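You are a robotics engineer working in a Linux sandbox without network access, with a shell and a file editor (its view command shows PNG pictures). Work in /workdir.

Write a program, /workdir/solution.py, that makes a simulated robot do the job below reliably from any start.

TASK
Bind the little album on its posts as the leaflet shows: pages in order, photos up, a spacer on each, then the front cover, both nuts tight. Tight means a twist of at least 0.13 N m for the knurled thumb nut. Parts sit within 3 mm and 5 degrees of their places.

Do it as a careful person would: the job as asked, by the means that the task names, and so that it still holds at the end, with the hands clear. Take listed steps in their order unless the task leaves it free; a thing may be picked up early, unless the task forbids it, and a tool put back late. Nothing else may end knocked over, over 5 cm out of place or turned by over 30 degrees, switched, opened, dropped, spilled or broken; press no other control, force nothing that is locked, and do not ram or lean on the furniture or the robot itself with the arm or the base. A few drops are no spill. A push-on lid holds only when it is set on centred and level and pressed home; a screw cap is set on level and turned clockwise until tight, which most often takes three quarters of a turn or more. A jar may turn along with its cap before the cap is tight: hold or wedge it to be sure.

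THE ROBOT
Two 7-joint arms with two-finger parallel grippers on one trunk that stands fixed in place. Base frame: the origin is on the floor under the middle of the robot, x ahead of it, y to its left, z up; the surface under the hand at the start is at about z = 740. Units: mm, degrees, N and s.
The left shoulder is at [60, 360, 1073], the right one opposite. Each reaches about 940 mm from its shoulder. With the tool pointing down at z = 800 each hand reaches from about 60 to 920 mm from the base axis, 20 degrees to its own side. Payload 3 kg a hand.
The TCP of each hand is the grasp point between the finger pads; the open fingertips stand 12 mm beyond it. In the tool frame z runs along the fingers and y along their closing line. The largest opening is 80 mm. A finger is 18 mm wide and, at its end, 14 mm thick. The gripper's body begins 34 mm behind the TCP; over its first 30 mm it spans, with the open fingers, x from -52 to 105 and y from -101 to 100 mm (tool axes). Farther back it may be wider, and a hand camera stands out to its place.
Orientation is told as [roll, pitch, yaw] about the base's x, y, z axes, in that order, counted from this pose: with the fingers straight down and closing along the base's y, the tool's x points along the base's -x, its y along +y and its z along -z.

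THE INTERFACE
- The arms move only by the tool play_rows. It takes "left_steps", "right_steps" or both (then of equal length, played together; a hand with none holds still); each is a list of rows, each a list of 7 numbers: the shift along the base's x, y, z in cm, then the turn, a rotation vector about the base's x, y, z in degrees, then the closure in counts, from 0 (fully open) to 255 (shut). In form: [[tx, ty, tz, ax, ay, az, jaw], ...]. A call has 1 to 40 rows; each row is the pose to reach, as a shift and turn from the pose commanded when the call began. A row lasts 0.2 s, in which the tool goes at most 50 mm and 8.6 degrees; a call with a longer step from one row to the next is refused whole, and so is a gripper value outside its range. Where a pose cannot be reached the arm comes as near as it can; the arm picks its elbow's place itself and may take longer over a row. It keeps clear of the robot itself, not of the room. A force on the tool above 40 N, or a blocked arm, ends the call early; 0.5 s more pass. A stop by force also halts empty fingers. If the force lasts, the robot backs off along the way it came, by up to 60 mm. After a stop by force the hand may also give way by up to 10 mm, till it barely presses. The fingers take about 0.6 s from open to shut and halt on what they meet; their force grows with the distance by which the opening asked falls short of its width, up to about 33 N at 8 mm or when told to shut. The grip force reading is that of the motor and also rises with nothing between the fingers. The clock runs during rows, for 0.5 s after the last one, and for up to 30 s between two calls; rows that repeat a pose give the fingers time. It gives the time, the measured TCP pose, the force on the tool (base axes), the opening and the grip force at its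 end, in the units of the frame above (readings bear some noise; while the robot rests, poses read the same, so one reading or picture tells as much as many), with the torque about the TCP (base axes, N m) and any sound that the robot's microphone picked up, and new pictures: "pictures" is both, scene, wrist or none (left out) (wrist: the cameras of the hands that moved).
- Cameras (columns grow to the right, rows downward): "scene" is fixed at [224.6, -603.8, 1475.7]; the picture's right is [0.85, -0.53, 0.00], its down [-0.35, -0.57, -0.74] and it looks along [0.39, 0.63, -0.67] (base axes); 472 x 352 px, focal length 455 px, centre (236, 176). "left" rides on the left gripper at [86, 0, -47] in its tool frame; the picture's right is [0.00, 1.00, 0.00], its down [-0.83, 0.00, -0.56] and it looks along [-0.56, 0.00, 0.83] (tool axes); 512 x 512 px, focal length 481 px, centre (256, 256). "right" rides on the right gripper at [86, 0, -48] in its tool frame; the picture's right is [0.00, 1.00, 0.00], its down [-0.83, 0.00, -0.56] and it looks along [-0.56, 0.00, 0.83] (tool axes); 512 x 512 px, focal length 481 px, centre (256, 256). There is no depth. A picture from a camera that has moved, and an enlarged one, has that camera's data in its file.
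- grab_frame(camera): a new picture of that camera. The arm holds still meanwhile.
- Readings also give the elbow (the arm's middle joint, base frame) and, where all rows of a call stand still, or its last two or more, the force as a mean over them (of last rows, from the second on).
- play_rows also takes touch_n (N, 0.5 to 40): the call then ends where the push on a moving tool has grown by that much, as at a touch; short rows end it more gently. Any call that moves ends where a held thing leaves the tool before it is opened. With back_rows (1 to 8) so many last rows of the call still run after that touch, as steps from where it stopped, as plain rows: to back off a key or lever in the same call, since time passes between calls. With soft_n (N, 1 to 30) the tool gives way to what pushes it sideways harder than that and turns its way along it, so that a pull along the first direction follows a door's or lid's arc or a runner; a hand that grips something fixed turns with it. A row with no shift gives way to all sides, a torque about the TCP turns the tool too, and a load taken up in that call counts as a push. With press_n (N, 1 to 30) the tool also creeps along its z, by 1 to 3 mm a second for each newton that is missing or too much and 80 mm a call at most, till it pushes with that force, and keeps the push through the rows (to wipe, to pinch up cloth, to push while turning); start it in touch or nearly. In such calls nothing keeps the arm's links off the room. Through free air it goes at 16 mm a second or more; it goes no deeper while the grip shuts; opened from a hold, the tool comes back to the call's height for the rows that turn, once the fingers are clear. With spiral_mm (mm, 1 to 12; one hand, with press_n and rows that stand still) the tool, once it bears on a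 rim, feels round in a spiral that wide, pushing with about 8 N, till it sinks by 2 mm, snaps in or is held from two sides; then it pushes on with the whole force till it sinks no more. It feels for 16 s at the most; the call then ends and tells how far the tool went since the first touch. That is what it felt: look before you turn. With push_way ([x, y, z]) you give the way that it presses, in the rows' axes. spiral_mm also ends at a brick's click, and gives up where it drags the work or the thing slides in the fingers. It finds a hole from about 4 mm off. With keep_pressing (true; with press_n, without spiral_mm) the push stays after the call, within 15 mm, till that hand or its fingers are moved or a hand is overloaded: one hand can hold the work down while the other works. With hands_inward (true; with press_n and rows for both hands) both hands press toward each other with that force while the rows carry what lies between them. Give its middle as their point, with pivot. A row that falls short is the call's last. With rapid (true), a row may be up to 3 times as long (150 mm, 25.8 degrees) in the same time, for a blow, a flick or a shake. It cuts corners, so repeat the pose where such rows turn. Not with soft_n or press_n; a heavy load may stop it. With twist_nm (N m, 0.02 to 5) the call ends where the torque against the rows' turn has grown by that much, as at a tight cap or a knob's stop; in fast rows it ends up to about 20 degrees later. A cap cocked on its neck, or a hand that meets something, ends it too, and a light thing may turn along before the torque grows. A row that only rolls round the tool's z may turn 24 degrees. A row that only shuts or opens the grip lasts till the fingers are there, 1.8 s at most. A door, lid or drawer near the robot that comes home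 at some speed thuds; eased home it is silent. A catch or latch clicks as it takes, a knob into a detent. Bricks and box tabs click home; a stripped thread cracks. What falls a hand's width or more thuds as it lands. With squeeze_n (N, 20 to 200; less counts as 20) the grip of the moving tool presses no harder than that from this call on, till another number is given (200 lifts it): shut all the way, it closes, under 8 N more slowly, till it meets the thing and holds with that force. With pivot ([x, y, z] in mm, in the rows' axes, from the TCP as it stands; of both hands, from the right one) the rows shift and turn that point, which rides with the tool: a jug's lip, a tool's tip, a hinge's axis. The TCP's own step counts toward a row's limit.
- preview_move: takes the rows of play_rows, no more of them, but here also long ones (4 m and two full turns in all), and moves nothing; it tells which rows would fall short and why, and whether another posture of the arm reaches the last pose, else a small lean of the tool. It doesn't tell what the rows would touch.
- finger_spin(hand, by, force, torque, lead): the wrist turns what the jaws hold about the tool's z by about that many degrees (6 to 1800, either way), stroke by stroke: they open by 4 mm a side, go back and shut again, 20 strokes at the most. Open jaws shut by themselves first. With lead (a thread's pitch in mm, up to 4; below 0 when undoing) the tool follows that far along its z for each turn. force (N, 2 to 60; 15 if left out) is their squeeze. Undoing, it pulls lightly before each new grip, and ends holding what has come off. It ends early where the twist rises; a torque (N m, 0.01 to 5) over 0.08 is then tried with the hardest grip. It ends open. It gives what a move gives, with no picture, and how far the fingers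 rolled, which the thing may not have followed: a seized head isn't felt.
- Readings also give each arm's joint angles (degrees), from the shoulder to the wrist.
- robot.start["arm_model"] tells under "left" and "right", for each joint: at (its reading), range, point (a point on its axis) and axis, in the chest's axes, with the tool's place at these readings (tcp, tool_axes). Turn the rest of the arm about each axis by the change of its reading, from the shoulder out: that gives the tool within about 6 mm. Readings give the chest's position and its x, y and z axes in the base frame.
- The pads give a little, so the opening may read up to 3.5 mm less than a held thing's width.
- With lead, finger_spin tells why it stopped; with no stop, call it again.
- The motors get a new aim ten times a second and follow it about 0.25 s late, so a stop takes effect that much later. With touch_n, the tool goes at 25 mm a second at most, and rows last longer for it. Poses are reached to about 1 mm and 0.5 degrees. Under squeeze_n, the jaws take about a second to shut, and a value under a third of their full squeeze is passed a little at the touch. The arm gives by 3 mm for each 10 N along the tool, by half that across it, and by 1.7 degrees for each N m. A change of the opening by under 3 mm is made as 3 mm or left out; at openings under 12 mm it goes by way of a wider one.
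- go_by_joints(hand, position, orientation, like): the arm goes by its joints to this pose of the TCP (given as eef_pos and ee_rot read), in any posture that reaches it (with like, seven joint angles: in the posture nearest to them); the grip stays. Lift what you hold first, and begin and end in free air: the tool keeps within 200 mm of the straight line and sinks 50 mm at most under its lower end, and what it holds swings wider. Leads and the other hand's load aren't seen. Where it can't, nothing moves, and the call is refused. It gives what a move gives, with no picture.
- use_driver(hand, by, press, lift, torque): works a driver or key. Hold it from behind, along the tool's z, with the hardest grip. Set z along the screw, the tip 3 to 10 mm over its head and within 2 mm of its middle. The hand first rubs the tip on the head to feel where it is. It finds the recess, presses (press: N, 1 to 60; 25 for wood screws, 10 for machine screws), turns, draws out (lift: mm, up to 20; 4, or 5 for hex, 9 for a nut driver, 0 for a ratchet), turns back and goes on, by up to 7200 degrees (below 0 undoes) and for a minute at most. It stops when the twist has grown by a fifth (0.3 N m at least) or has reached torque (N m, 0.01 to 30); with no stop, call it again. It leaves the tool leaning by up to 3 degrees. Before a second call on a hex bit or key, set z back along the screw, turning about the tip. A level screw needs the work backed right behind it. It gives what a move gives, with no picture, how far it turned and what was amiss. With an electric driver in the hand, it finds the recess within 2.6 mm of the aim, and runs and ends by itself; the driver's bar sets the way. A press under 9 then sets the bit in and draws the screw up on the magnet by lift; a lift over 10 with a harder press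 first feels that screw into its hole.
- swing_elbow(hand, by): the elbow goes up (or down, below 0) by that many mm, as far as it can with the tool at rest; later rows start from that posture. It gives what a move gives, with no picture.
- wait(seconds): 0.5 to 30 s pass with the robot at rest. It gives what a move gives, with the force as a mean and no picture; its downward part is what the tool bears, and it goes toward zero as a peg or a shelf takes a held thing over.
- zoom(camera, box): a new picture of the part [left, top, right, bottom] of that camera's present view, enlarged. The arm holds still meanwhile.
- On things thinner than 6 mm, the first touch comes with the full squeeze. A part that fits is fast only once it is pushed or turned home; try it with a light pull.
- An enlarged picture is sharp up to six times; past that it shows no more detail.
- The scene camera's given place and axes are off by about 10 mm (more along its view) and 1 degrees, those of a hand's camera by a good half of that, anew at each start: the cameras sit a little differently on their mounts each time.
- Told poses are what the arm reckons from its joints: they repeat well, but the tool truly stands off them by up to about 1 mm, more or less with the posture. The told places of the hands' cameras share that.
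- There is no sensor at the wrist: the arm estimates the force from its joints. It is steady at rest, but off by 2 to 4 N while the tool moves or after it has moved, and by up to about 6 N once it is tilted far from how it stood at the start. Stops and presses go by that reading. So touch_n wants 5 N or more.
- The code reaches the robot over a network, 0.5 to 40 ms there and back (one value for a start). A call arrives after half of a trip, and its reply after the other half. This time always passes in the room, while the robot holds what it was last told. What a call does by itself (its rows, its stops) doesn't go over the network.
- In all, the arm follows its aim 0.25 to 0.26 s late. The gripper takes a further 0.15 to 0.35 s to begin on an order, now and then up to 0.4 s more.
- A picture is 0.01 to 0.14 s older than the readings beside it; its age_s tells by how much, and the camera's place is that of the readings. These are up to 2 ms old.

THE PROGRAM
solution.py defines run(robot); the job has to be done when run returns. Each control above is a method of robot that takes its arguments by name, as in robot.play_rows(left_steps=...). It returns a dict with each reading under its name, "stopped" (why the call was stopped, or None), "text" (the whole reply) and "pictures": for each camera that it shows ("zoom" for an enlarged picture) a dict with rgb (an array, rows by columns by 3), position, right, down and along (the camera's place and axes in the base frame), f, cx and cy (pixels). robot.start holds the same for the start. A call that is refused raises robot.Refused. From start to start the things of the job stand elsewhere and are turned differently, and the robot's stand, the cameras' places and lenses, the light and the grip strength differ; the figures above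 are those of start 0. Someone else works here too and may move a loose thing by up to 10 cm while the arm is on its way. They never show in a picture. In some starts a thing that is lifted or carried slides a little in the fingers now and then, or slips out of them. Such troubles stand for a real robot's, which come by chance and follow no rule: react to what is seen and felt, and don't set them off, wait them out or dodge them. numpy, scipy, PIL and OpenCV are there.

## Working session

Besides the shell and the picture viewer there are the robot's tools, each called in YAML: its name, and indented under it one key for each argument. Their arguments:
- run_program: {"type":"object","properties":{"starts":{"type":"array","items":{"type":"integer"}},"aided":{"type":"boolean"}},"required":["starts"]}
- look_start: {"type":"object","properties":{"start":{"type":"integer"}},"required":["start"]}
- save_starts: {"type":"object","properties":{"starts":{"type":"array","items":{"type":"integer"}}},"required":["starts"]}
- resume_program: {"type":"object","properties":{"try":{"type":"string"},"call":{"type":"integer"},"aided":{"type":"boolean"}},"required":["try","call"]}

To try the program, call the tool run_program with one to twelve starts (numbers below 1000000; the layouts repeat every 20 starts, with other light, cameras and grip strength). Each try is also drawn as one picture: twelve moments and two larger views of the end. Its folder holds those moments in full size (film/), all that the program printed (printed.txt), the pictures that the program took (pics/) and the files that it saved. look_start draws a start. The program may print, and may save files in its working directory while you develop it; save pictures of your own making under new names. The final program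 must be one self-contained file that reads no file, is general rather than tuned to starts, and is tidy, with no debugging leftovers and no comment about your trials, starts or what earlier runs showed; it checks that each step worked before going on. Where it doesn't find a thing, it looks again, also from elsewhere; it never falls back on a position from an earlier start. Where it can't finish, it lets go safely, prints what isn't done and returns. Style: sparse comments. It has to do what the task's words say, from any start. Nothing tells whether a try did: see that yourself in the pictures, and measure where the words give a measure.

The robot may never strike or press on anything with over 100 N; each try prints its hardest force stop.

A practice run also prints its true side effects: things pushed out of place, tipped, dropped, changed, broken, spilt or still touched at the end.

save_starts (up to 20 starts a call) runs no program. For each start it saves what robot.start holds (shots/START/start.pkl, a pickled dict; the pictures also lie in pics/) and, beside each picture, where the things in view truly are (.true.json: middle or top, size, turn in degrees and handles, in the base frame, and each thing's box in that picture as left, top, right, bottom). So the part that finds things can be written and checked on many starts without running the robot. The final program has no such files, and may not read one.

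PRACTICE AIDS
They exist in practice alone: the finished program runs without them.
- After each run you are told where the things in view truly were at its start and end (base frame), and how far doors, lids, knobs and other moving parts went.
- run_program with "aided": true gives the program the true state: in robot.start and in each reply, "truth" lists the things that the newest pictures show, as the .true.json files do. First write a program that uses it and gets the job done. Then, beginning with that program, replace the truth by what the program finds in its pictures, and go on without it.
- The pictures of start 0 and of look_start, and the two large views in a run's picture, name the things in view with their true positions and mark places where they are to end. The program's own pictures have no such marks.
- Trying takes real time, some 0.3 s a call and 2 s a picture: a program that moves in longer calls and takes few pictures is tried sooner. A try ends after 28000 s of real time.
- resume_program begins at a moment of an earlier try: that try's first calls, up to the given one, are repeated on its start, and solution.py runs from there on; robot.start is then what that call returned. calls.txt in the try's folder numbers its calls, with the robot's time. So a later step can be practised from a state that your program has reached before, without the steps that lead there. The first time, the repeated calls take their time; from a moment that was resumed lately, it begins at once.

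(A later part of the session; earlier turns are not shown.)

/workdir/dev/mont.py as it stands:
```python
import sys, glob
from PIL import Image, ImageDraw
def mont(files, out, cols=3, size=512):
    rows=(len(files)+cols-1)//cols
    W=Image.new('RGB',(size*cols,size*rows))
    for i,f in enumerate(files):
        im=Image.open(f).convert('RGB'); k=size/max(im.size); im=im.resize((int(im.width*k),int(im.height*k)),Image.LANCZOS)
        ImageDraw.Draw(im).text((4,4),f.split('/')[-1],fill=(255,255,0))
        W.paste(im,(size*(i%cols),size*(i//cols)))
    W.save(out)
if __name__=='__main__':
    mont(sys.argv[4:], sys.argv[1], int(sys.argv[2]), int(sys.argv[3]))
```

View /tmp/a.png

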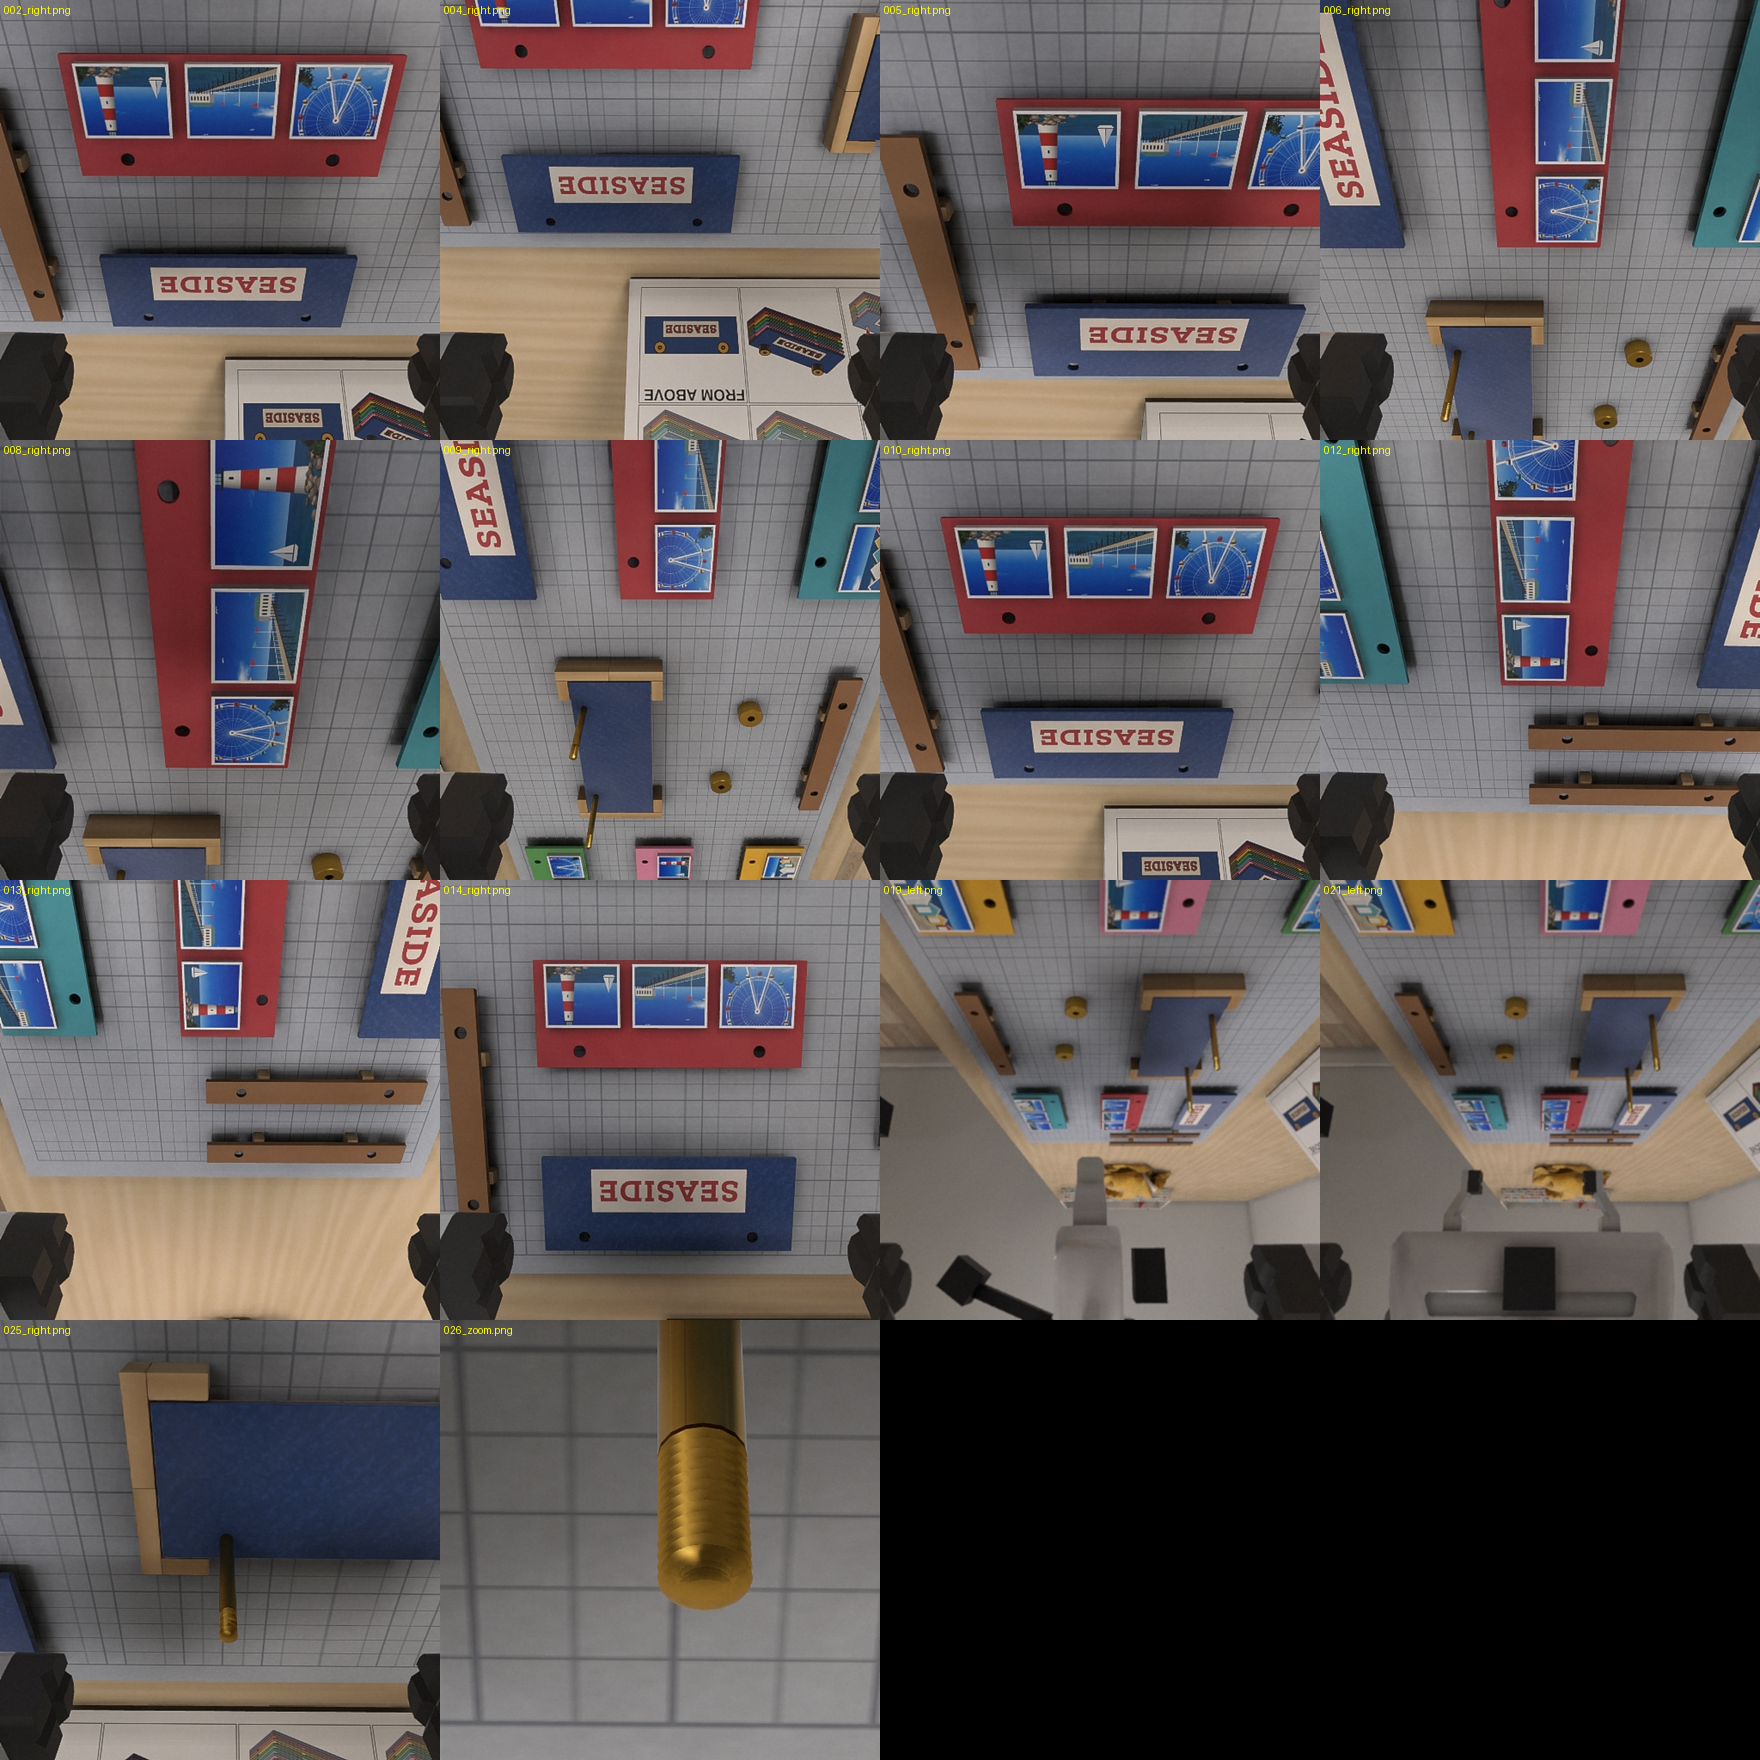

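```bash
cd /workdir; cat > dev/colstat.py <<'EOF'
import numpy as np, cv2, pickle, json, collections, sys
def proj(pic,P):
    d=P-pic['position']; z=d@pic['along']
    return np.stack([pic['cx']+pic['f']*(d@pic['right'])/z, pic['cy']+pic['f']*(d@pic['down'])/z],-1)
res=collections.defaultdict(list)
def samp(pic,P):
    uv=proj(pic,P); h,w=pic['rgb'].shape[:2]
    ok=(uv[:,0]>2)&(uv[:,0]<w-3)&(uv[:,1]>2)&(uv[:,1]<400)
    uv=uv[ok].astype(int)
    return cv2.GaussianBlur(pic['rgb'],(0,0),0.8)[uv[:,1],uv[:,0]].astype(float)
for i in range(20):
    s=pickle.load(open(f'shots/{i}/start.pkl','rb'))
    for c in ('left','right'):
        pic=s['pictures'][c]; th=json.load(open(f'shots/{i}/pics/000_{c}.true.json'))['things']
        bd=[t for t in th if 'board' in t['name']]
        if not bd: continue
        b=np.array(bd[0]['centre']); g=np.mgrid[-160:160:5,-410:410:5].reshape(2,-1).T
        px=samp(pic,np.c_[g+b[:2],np.full(len(g),754)])
        if len(px)<300: continue
        W=np.median(px,0); lw=np.log(W); res['board'].append([lw[0]-lw[1],lw[2]-lw[1],W[1]])
        tb=samp(pic,np.c_[np.mgrid[175:195:4,-400:400:5].reshape(2,-1).T+b[:2],np.full(5*160,740)])
        def add(n,px):
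            if len(px)<15: return
            m=np.median(px,0)/W; l=np.log(m); res[n].append([l[0]-l[1],l[2]-l[1],m.max()])
        add('table',tb)
        for t in th:
            n=t['name']; ce=np.array(t['centre'])
            if 'page' in n or 'cover' in n:
                g=np.mgrid[15:26:1,-35:35:2].reshape(2,-1).T
            elif 'spacer' in n:
                g=np.mgrid[-4:5:1,-40:40:2].reshape(2,-1).T
                if t['yaw']==0: g=g[:,::-1]
            elif 'nut' in n: g=np.mgrid[-6:7:1,-6:7:1].reshape(2,-1).T
            else: continue
            add(n,samp(pic,np.c_[g+ce[:2],np.full(len(g),767)]))
np.set_printoptions(precision=2,suppress=True)
for n,v in res.items():
    v=np.array(v); print(n,len(v),'min',v.min(0),'med',np.median(v,0),'max',v.max(0))
EOF
python3 dev/colstat.py; python3 dev/mont.py /tmp/a.png 7 270 $(for i in $(seq 0 19); do echo shots/$i/pics/000_left.png shots/$i/pics/000_right.png; done)
```

```text
board 37 min [-0.06 -0.19 81.  ] med [  0.02   0.06 131.  ] max [  0.27   0.14 216.  ]
table 31 min [-0.05 -0.31  1.02] med [ 0.11 -0.26  1.29] max [ 0.15 -0.01  1.48]
spacer strip 79 min [ 0.04 -0.45  0.42] med [ 0.3  -0.38  0.95] max [ 0.38 -0.    1.15]
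yellow album page 12 min [-0.04 -1.1   0.81] med [ 0.27 -1.02  1.31] max [ 0.3  -0.22  1.45]
green album page 15 min [-0.51 -0.59  0.88] med [-0.49 -0.54  1.04] max [-0.29 -0.28  1.21]
pink album page 17 min [0.33 0.1  1.16] med [0.44 0.12 1.44] max [0.5  0.17 1.56]
knurled thumb nut 16 min [-0.04 -0.9   0.69] med [ 0.1  -0.32  0.97] max [ 0.27 -0.01  1.19]
back cover 23 min [-0.33  0.28  0.67] med [-0.22  0.35  0.81] max [-0.13  0.44  1.01]
red album page 18 min [-0.4  -0.    1.03] med [0.88 0.02 1.13] max [0.97 0.63 1.34]
front cover 16 min [-0.31  0.17  0.67] med [-0.21  0.35  0.79] max [-0.09  0.4   0.91]
teal album page 13 min [-0.65  0.    0.91] med [-0.63  0.01  1.02] max [-0.55  0.05  1.09]
```

View /tmp/a.png

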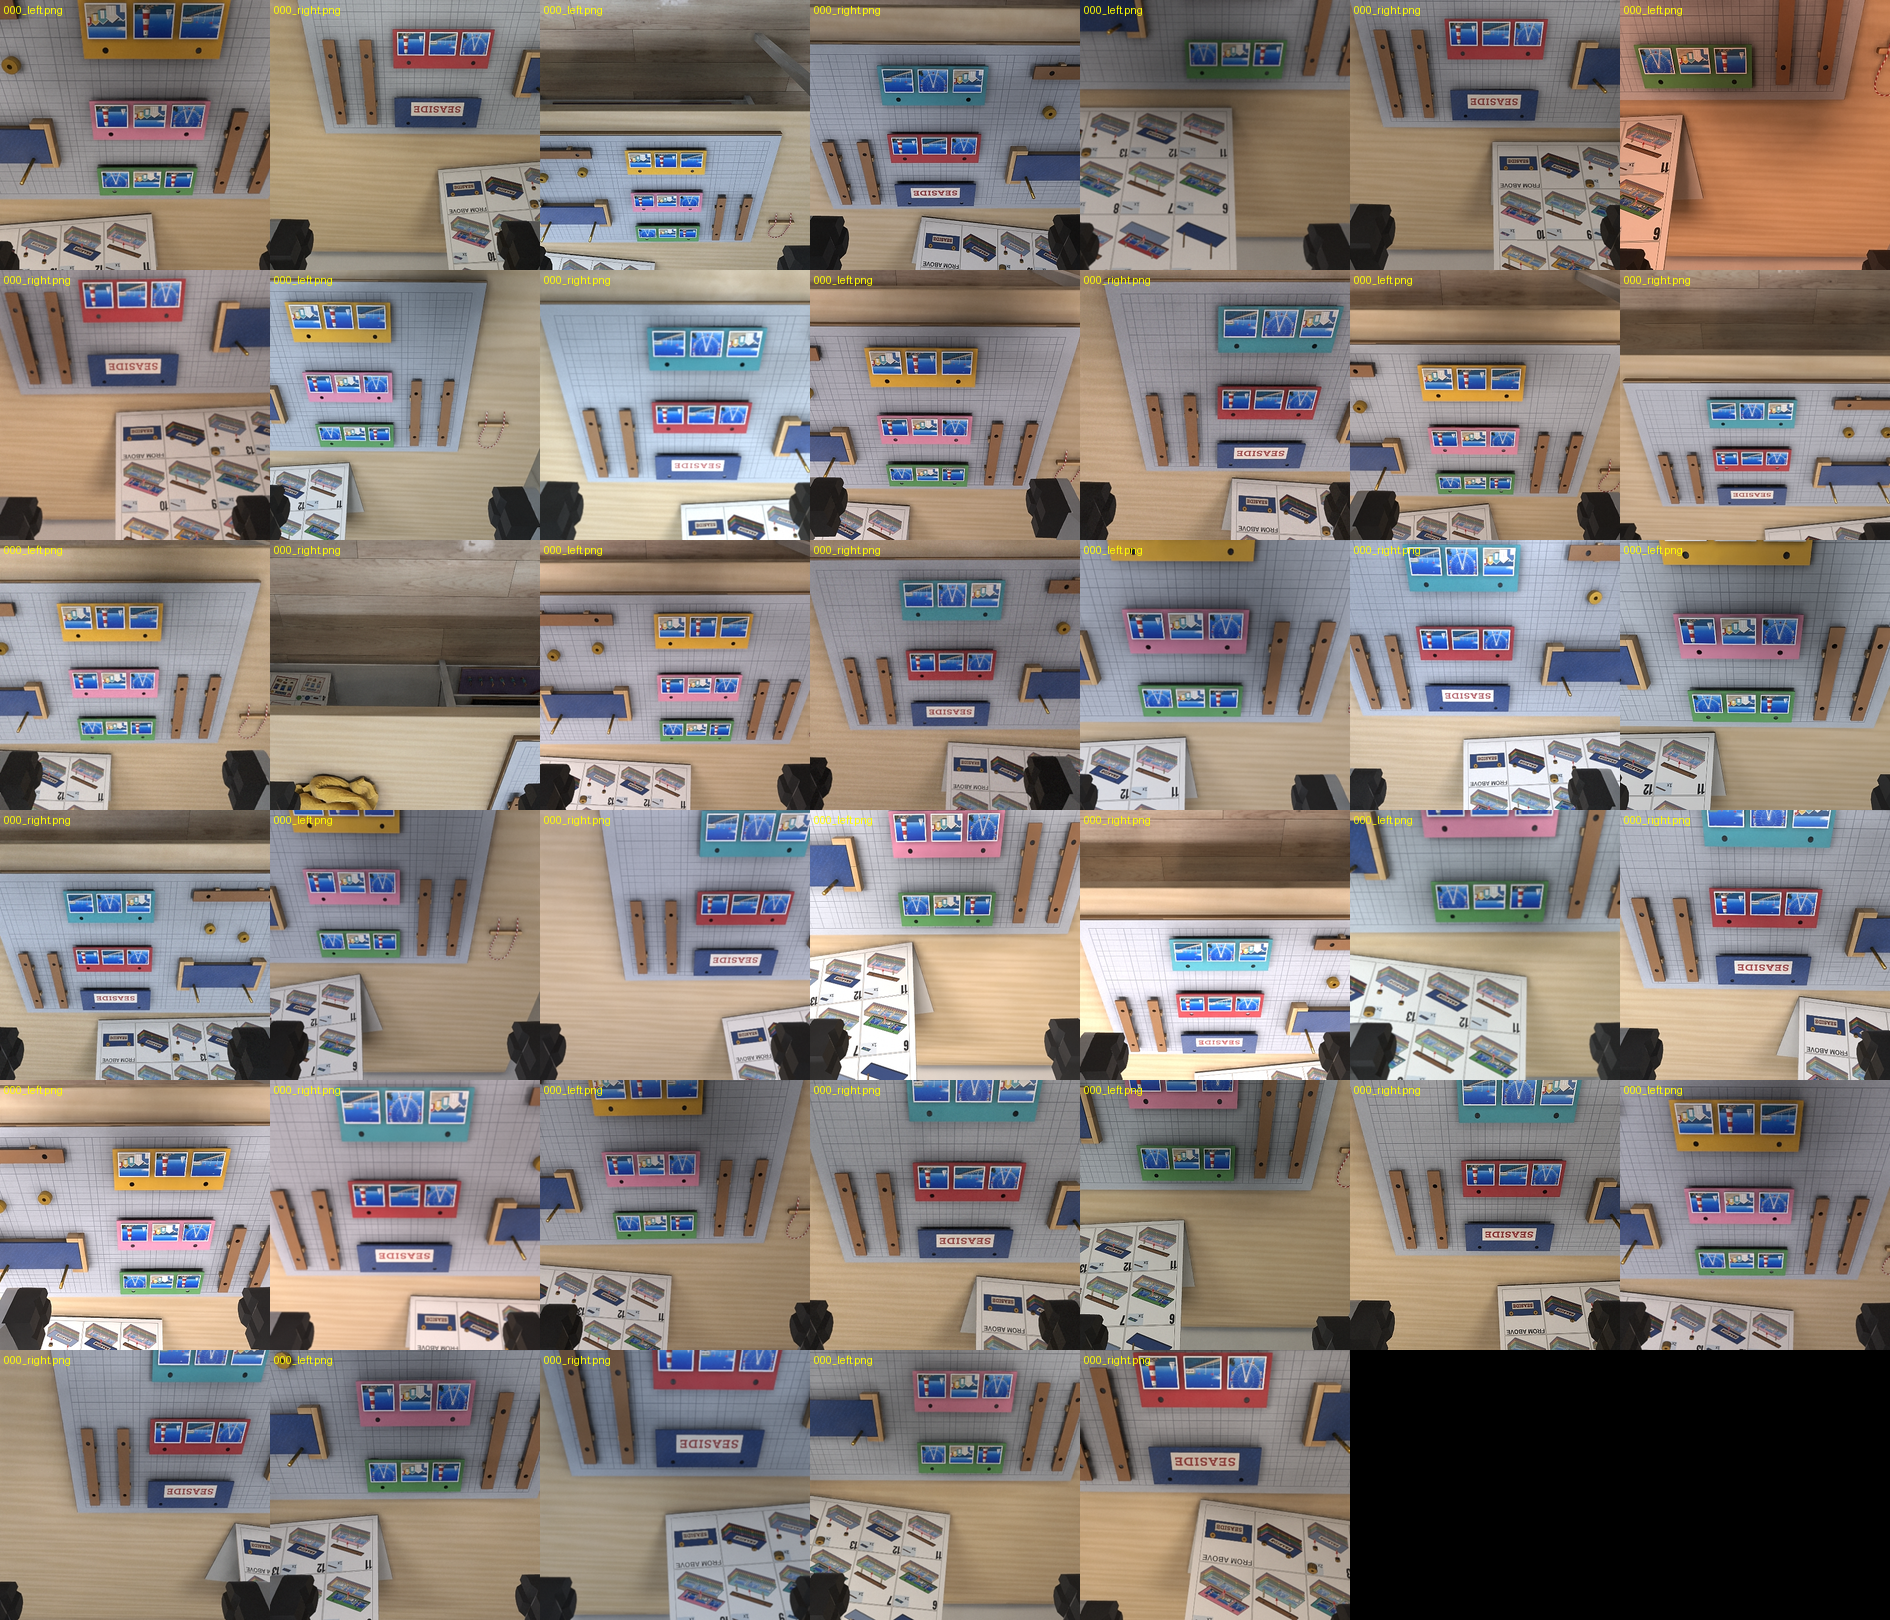

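```bash
cd /workdir; cat > dev/ortho.py <<'EOF'
import numpy as np, cv2, pickle, sys
def proj(pic,P):
    d=P-pic['position']; z=d@pic['along']
    return np.stack([pic['cx']+pic['f']*(d@pic['right'])/z, pic['cy']+pic['f']*(d@pic['down'])/z],-1)
r=pickle.load(open('runs/005_start2/c9.pkl','rb')); pic=r['pictures']['right']
g=np.mgrid[550:750:0.2,-380:-180:0.2].transpose(1,2,0)
uv=proj(pic,np.dstack([g,np.full(g.shape[:2],767.)])).astype(np.float32)-0.5
cv2.imwrite('/tmp/a.png',cv2.remap(pic['rgb'],uv[...,0],uv[...,1],cv2.INTER_CUBIC)[...,::-1])
for k in range(10):
    r=pickle.load(open(f'runs/005_start2/c{k}.pkl','rb')); pic=r['pictures']['right']
    im=pic['rgb'].reshape(-1,3).astype(float)+1
    c=np.log(im[:,[0,2]]/im[:,[1]]); m=np.hypot(*c.T)<0.15
    from scipy.spatial.transform import Rotation as Rot
    R=Rot.from_euler('xyz',r['right_ee_rot'],degrees=True).as_matrix()@np.diag([-1,1,-1.])
    print(np.median(c[m],0).round(3),np.median(im[m],0), (R.T@(pic['position']-r['right_eef_pos'])).round(2),(R.T@pic['along']).round(4),(R.T@pic['right']).round(4),pic['f'])
for i in range(20):
    r=pickle.load(open(f'shots/{i}/start.pkl','rb'))
    o=[]
    for h in ('left','right'):
        pic=r['pictures'][h]
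        R=Rot.from_euler('xyz',r[h+'_ee_rot'],degrees=True).as_matrix()@np.diag([-1,1,-1.])
        o+=[(R.T@(pic['position']-r[h+'_eef_pos'])).round(1),(R.T@pic['along']).round(3),(R.T@pic['right']).round(3),pic['f']]
    print(i,*o)
EOF
python3 dev/ortho.py
```

```text
[0.017 0.012] [112. 111. 113.] [ 86.12  -0.5  -47.95] [-0.5628 -0.0009  0.8267] [-1.e-03  1.e+00  3.e-04] 480.7
[0.02  0.007] [133. 131. 132.] [ 85.72  -0.4  -47.75] [-0.5624 -0.0009  0.827 ] [-1.1e-03  1.0e+00  3.0e-04] 480.7
[0.016 0.017] [112. 111. 114.] [ 85.92  -0.6  -47.75] [-0.5632 -0.001   0.8263] [-1.4e-03  1.0e+00  3.0e-04] 480.7
[0.014 0.008] [127. 125. 127.] [ 86.83   0.12 -47.4 ] [-0.562  -0.0018  0.8271] [-7.0e-04  1.0e+00  1.5e-03] 480.7
[0.015 0.011] [106. 104. 106.] [ 86.7   -0.16 -47.9 ] [-5.612e-01 -7.000e-04  8.277e-01] [-1.e-03  1.e+00  1.e-04] 480.7
[0.014 0.007] [136. 134. 135.] [ 8.66e+01  1.00e-02 -4.74e+01] [-0.5612 -0.0009  0.8277] [-1.4e-03  1.0e+00  2.0e-04] 480.7
[0.016 0.012] [116. 115. 118.] [ 85.6   -0.55 -47.6 ] [-0.5629 -0.0023  0.8265] [-0.0014  1.      0.0017] 480.7
[0.008 0.024] [123. 122. 125.] [ 85.32   0.11 -47.95] [-0.5628  0.0009  0.8266] [-6.0e-04  1.0e+00 -1.5e-03] 480.7
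[0.007 0.026] [137. 136. 140.] [ 8.492e+01  1.000e-02 -4.755e+01] [-5.629e-01  8.000e-04  8.266e-01] [-1.0e-04  1.0e+00 -1.1e-03] 480.7
[0.012 0.017] [122. 120. 122.] [ 86.03  -0.62 -47.49] [-5.634e-01 -7.000e-04  8.262e-01] [-4.e-04  1.e+00  4.e-04] 480.7
0 [ 85.2  -0.2 -47.1] [-0.563  0.     0.827] [-0.001  1.    -0.001] 480.7 [ 85.2  -0.3 -48.1] [-0.562  0.001  0.827] [ 0.     1.    -0.001] 480.7
1 [ 86.1  -0.7 -47.2] [-0.561 -0.     0.828] [-0.  1. -0.] 480.7 [ 85.9  -0.6 -48. ] [-0.561 -0.     0.828] [-0.001  1.    -0.   ] 480.7
2 [ 85.9  -0.3 -47. ] [-0.563 -0.001  0.826] [-0.001  1.     0.001] 480.7 [ 86.   -0.4 -47.9] [-0.563 -0.001  0.826] [-0.001  1.    -0.   ] 480.7
3 [ 86.5  -0.  -47.5] [-0.564 -0.002  0.826] [-0.001  1.     0.001] 480.7 [ 86.7  -0.1 -48. ] [-0.564 -0.001  0.826] [-0.     1.     0.001] 480.7
4 [ 85.7  -0.2 -47.4] [-0.563 -0.002  0.826] [-0.     1.     0.002] 480.7 [ 85.3  -0.1 -47.9] [-0.563 -0.002  0.826] [-0.001  1.     0.002] 480.7
5 [ 85.8   0.3 -47.1] [-0.563 -0.     0.826] [-0.001  1.    -0.   ] 480.7 [ 86.3   0.3 -47.8] [-0.563  0.     0.826] [-0.  1. -0.] 480.7
6 [ 85.3   0.2 -46.5] [-0.562  0.001  0.827] [-0.001  1.    -0.001] 480.7 [ 86.1   0.6 -47.9] [-0.561  0.002  0.828] [-0.001  1.    -0.002] 480.7
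7 [ 85.7   0.3 -47.4] [-0.562  0.     0.827] [-0.001  1.    -0.001] 480.7 [ 85.5   0.5 -48. ] [-0.561  0.     0.828] [-0.001  1.    -0.001] 480.7
8 [ 85.2   0.1 -47.3] [-0.562  0.001  0.827] [0.001 1.    0.   ] 480.7 [ 84.8   0.2 -48. ] [-0.563 -0.     0.827] [-0.     1.     0.001] 480.7
9 [ 86.    0.8 -47.2] [-0.563 -0.001  0.827] [-0.001  1.    -0.   ] 480.7 [ 86.5   0.5 -47.8] [-0.563 -0.     0.827] [-0.001  1.     0.   ] 480.7
10 [ 85.8   0.5 -47.3] [-0.561 -0.     0.828] [0. 1. 0.] 480.7 [ 85.9   0.8 -48.1] [-0.561 -0.     0.828] [0.    1.    0.001] 480.7
11 [ 85.6  -0.3 -47.4] [-0.563  0.     0.826] [ 0.  1. -0.] 480.7 [ 85.1  -0.1 -47.9] [-0.563  0.001  0.827] [0.002 1.    0.   ] 480.7
12 [ 86.   -0.1 -47.3] [-0.563  0.     0.826] [0.001 1.    0.   ] 480.7 [ 86.2  -0.5 -48.2] [-0.564  0.     0.826] [0.001 1.    0.   ] 480.7
13 [ 86.4   0.3 -47.1] [-0.561 -0.     0.828] [-0.001  1.    -0.   ] 480.7 [ 86.9   0.2 -47.9] [-0.562  0.     0.827] [-0.001  1.    -0.   ] 480.7
14 [ 85.8   0.1 -47.3] [-0.564 -0.     0.826] [0. 1. 0.] 480.7 [ 85.6   0.2 -47.6] [-0.564 -0.     0.826] [-0.  1. -0.] 480.7
15 [ 85.3   0.4 -47.2] [-0.562  0.     0.828] [-0.001  1.    -0.001] 480.7 [ 85.2   0.5 -48. ] [-0.561  0.002  0.828] [ 0.     1.    -0.002] 480.7
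16 [ 85.6   0.5 -47.5] [-0.562  0.     0.827] [ 0.  1. -0.] 480.7 [ 85.7   0.6 -48.1] [-0.562  0.     0.827] [0. 1. 0.] 480.7
17 [ 85.3   0.3 -47.3] [-0.563 -0.001  0.826] [0.    1.    0.001] 480.7 [ 85.7   0.8 -47.9] [-0.563 -0.001  0.826] [0.    1.    0.001] 480.7
18 [ 85.6   0.4 -47. ] [-0.562  0.001  0.827] [ 0.001  1.    -0.001] 480.7 [ 86.    0.6 -47.6] [-0.562  0.001  0.827] [-0.     1.    -0.001] 480.7
19 [ 85.6  -0.4 -47.5] [-0.562 -0.     0.827] [0.001 1.    0.001] 480.7 [ 85.3  -0.7 -47.8] [-0.562  0.001  0.827] [ 0.002  1.    -0.   ] 480.7
```

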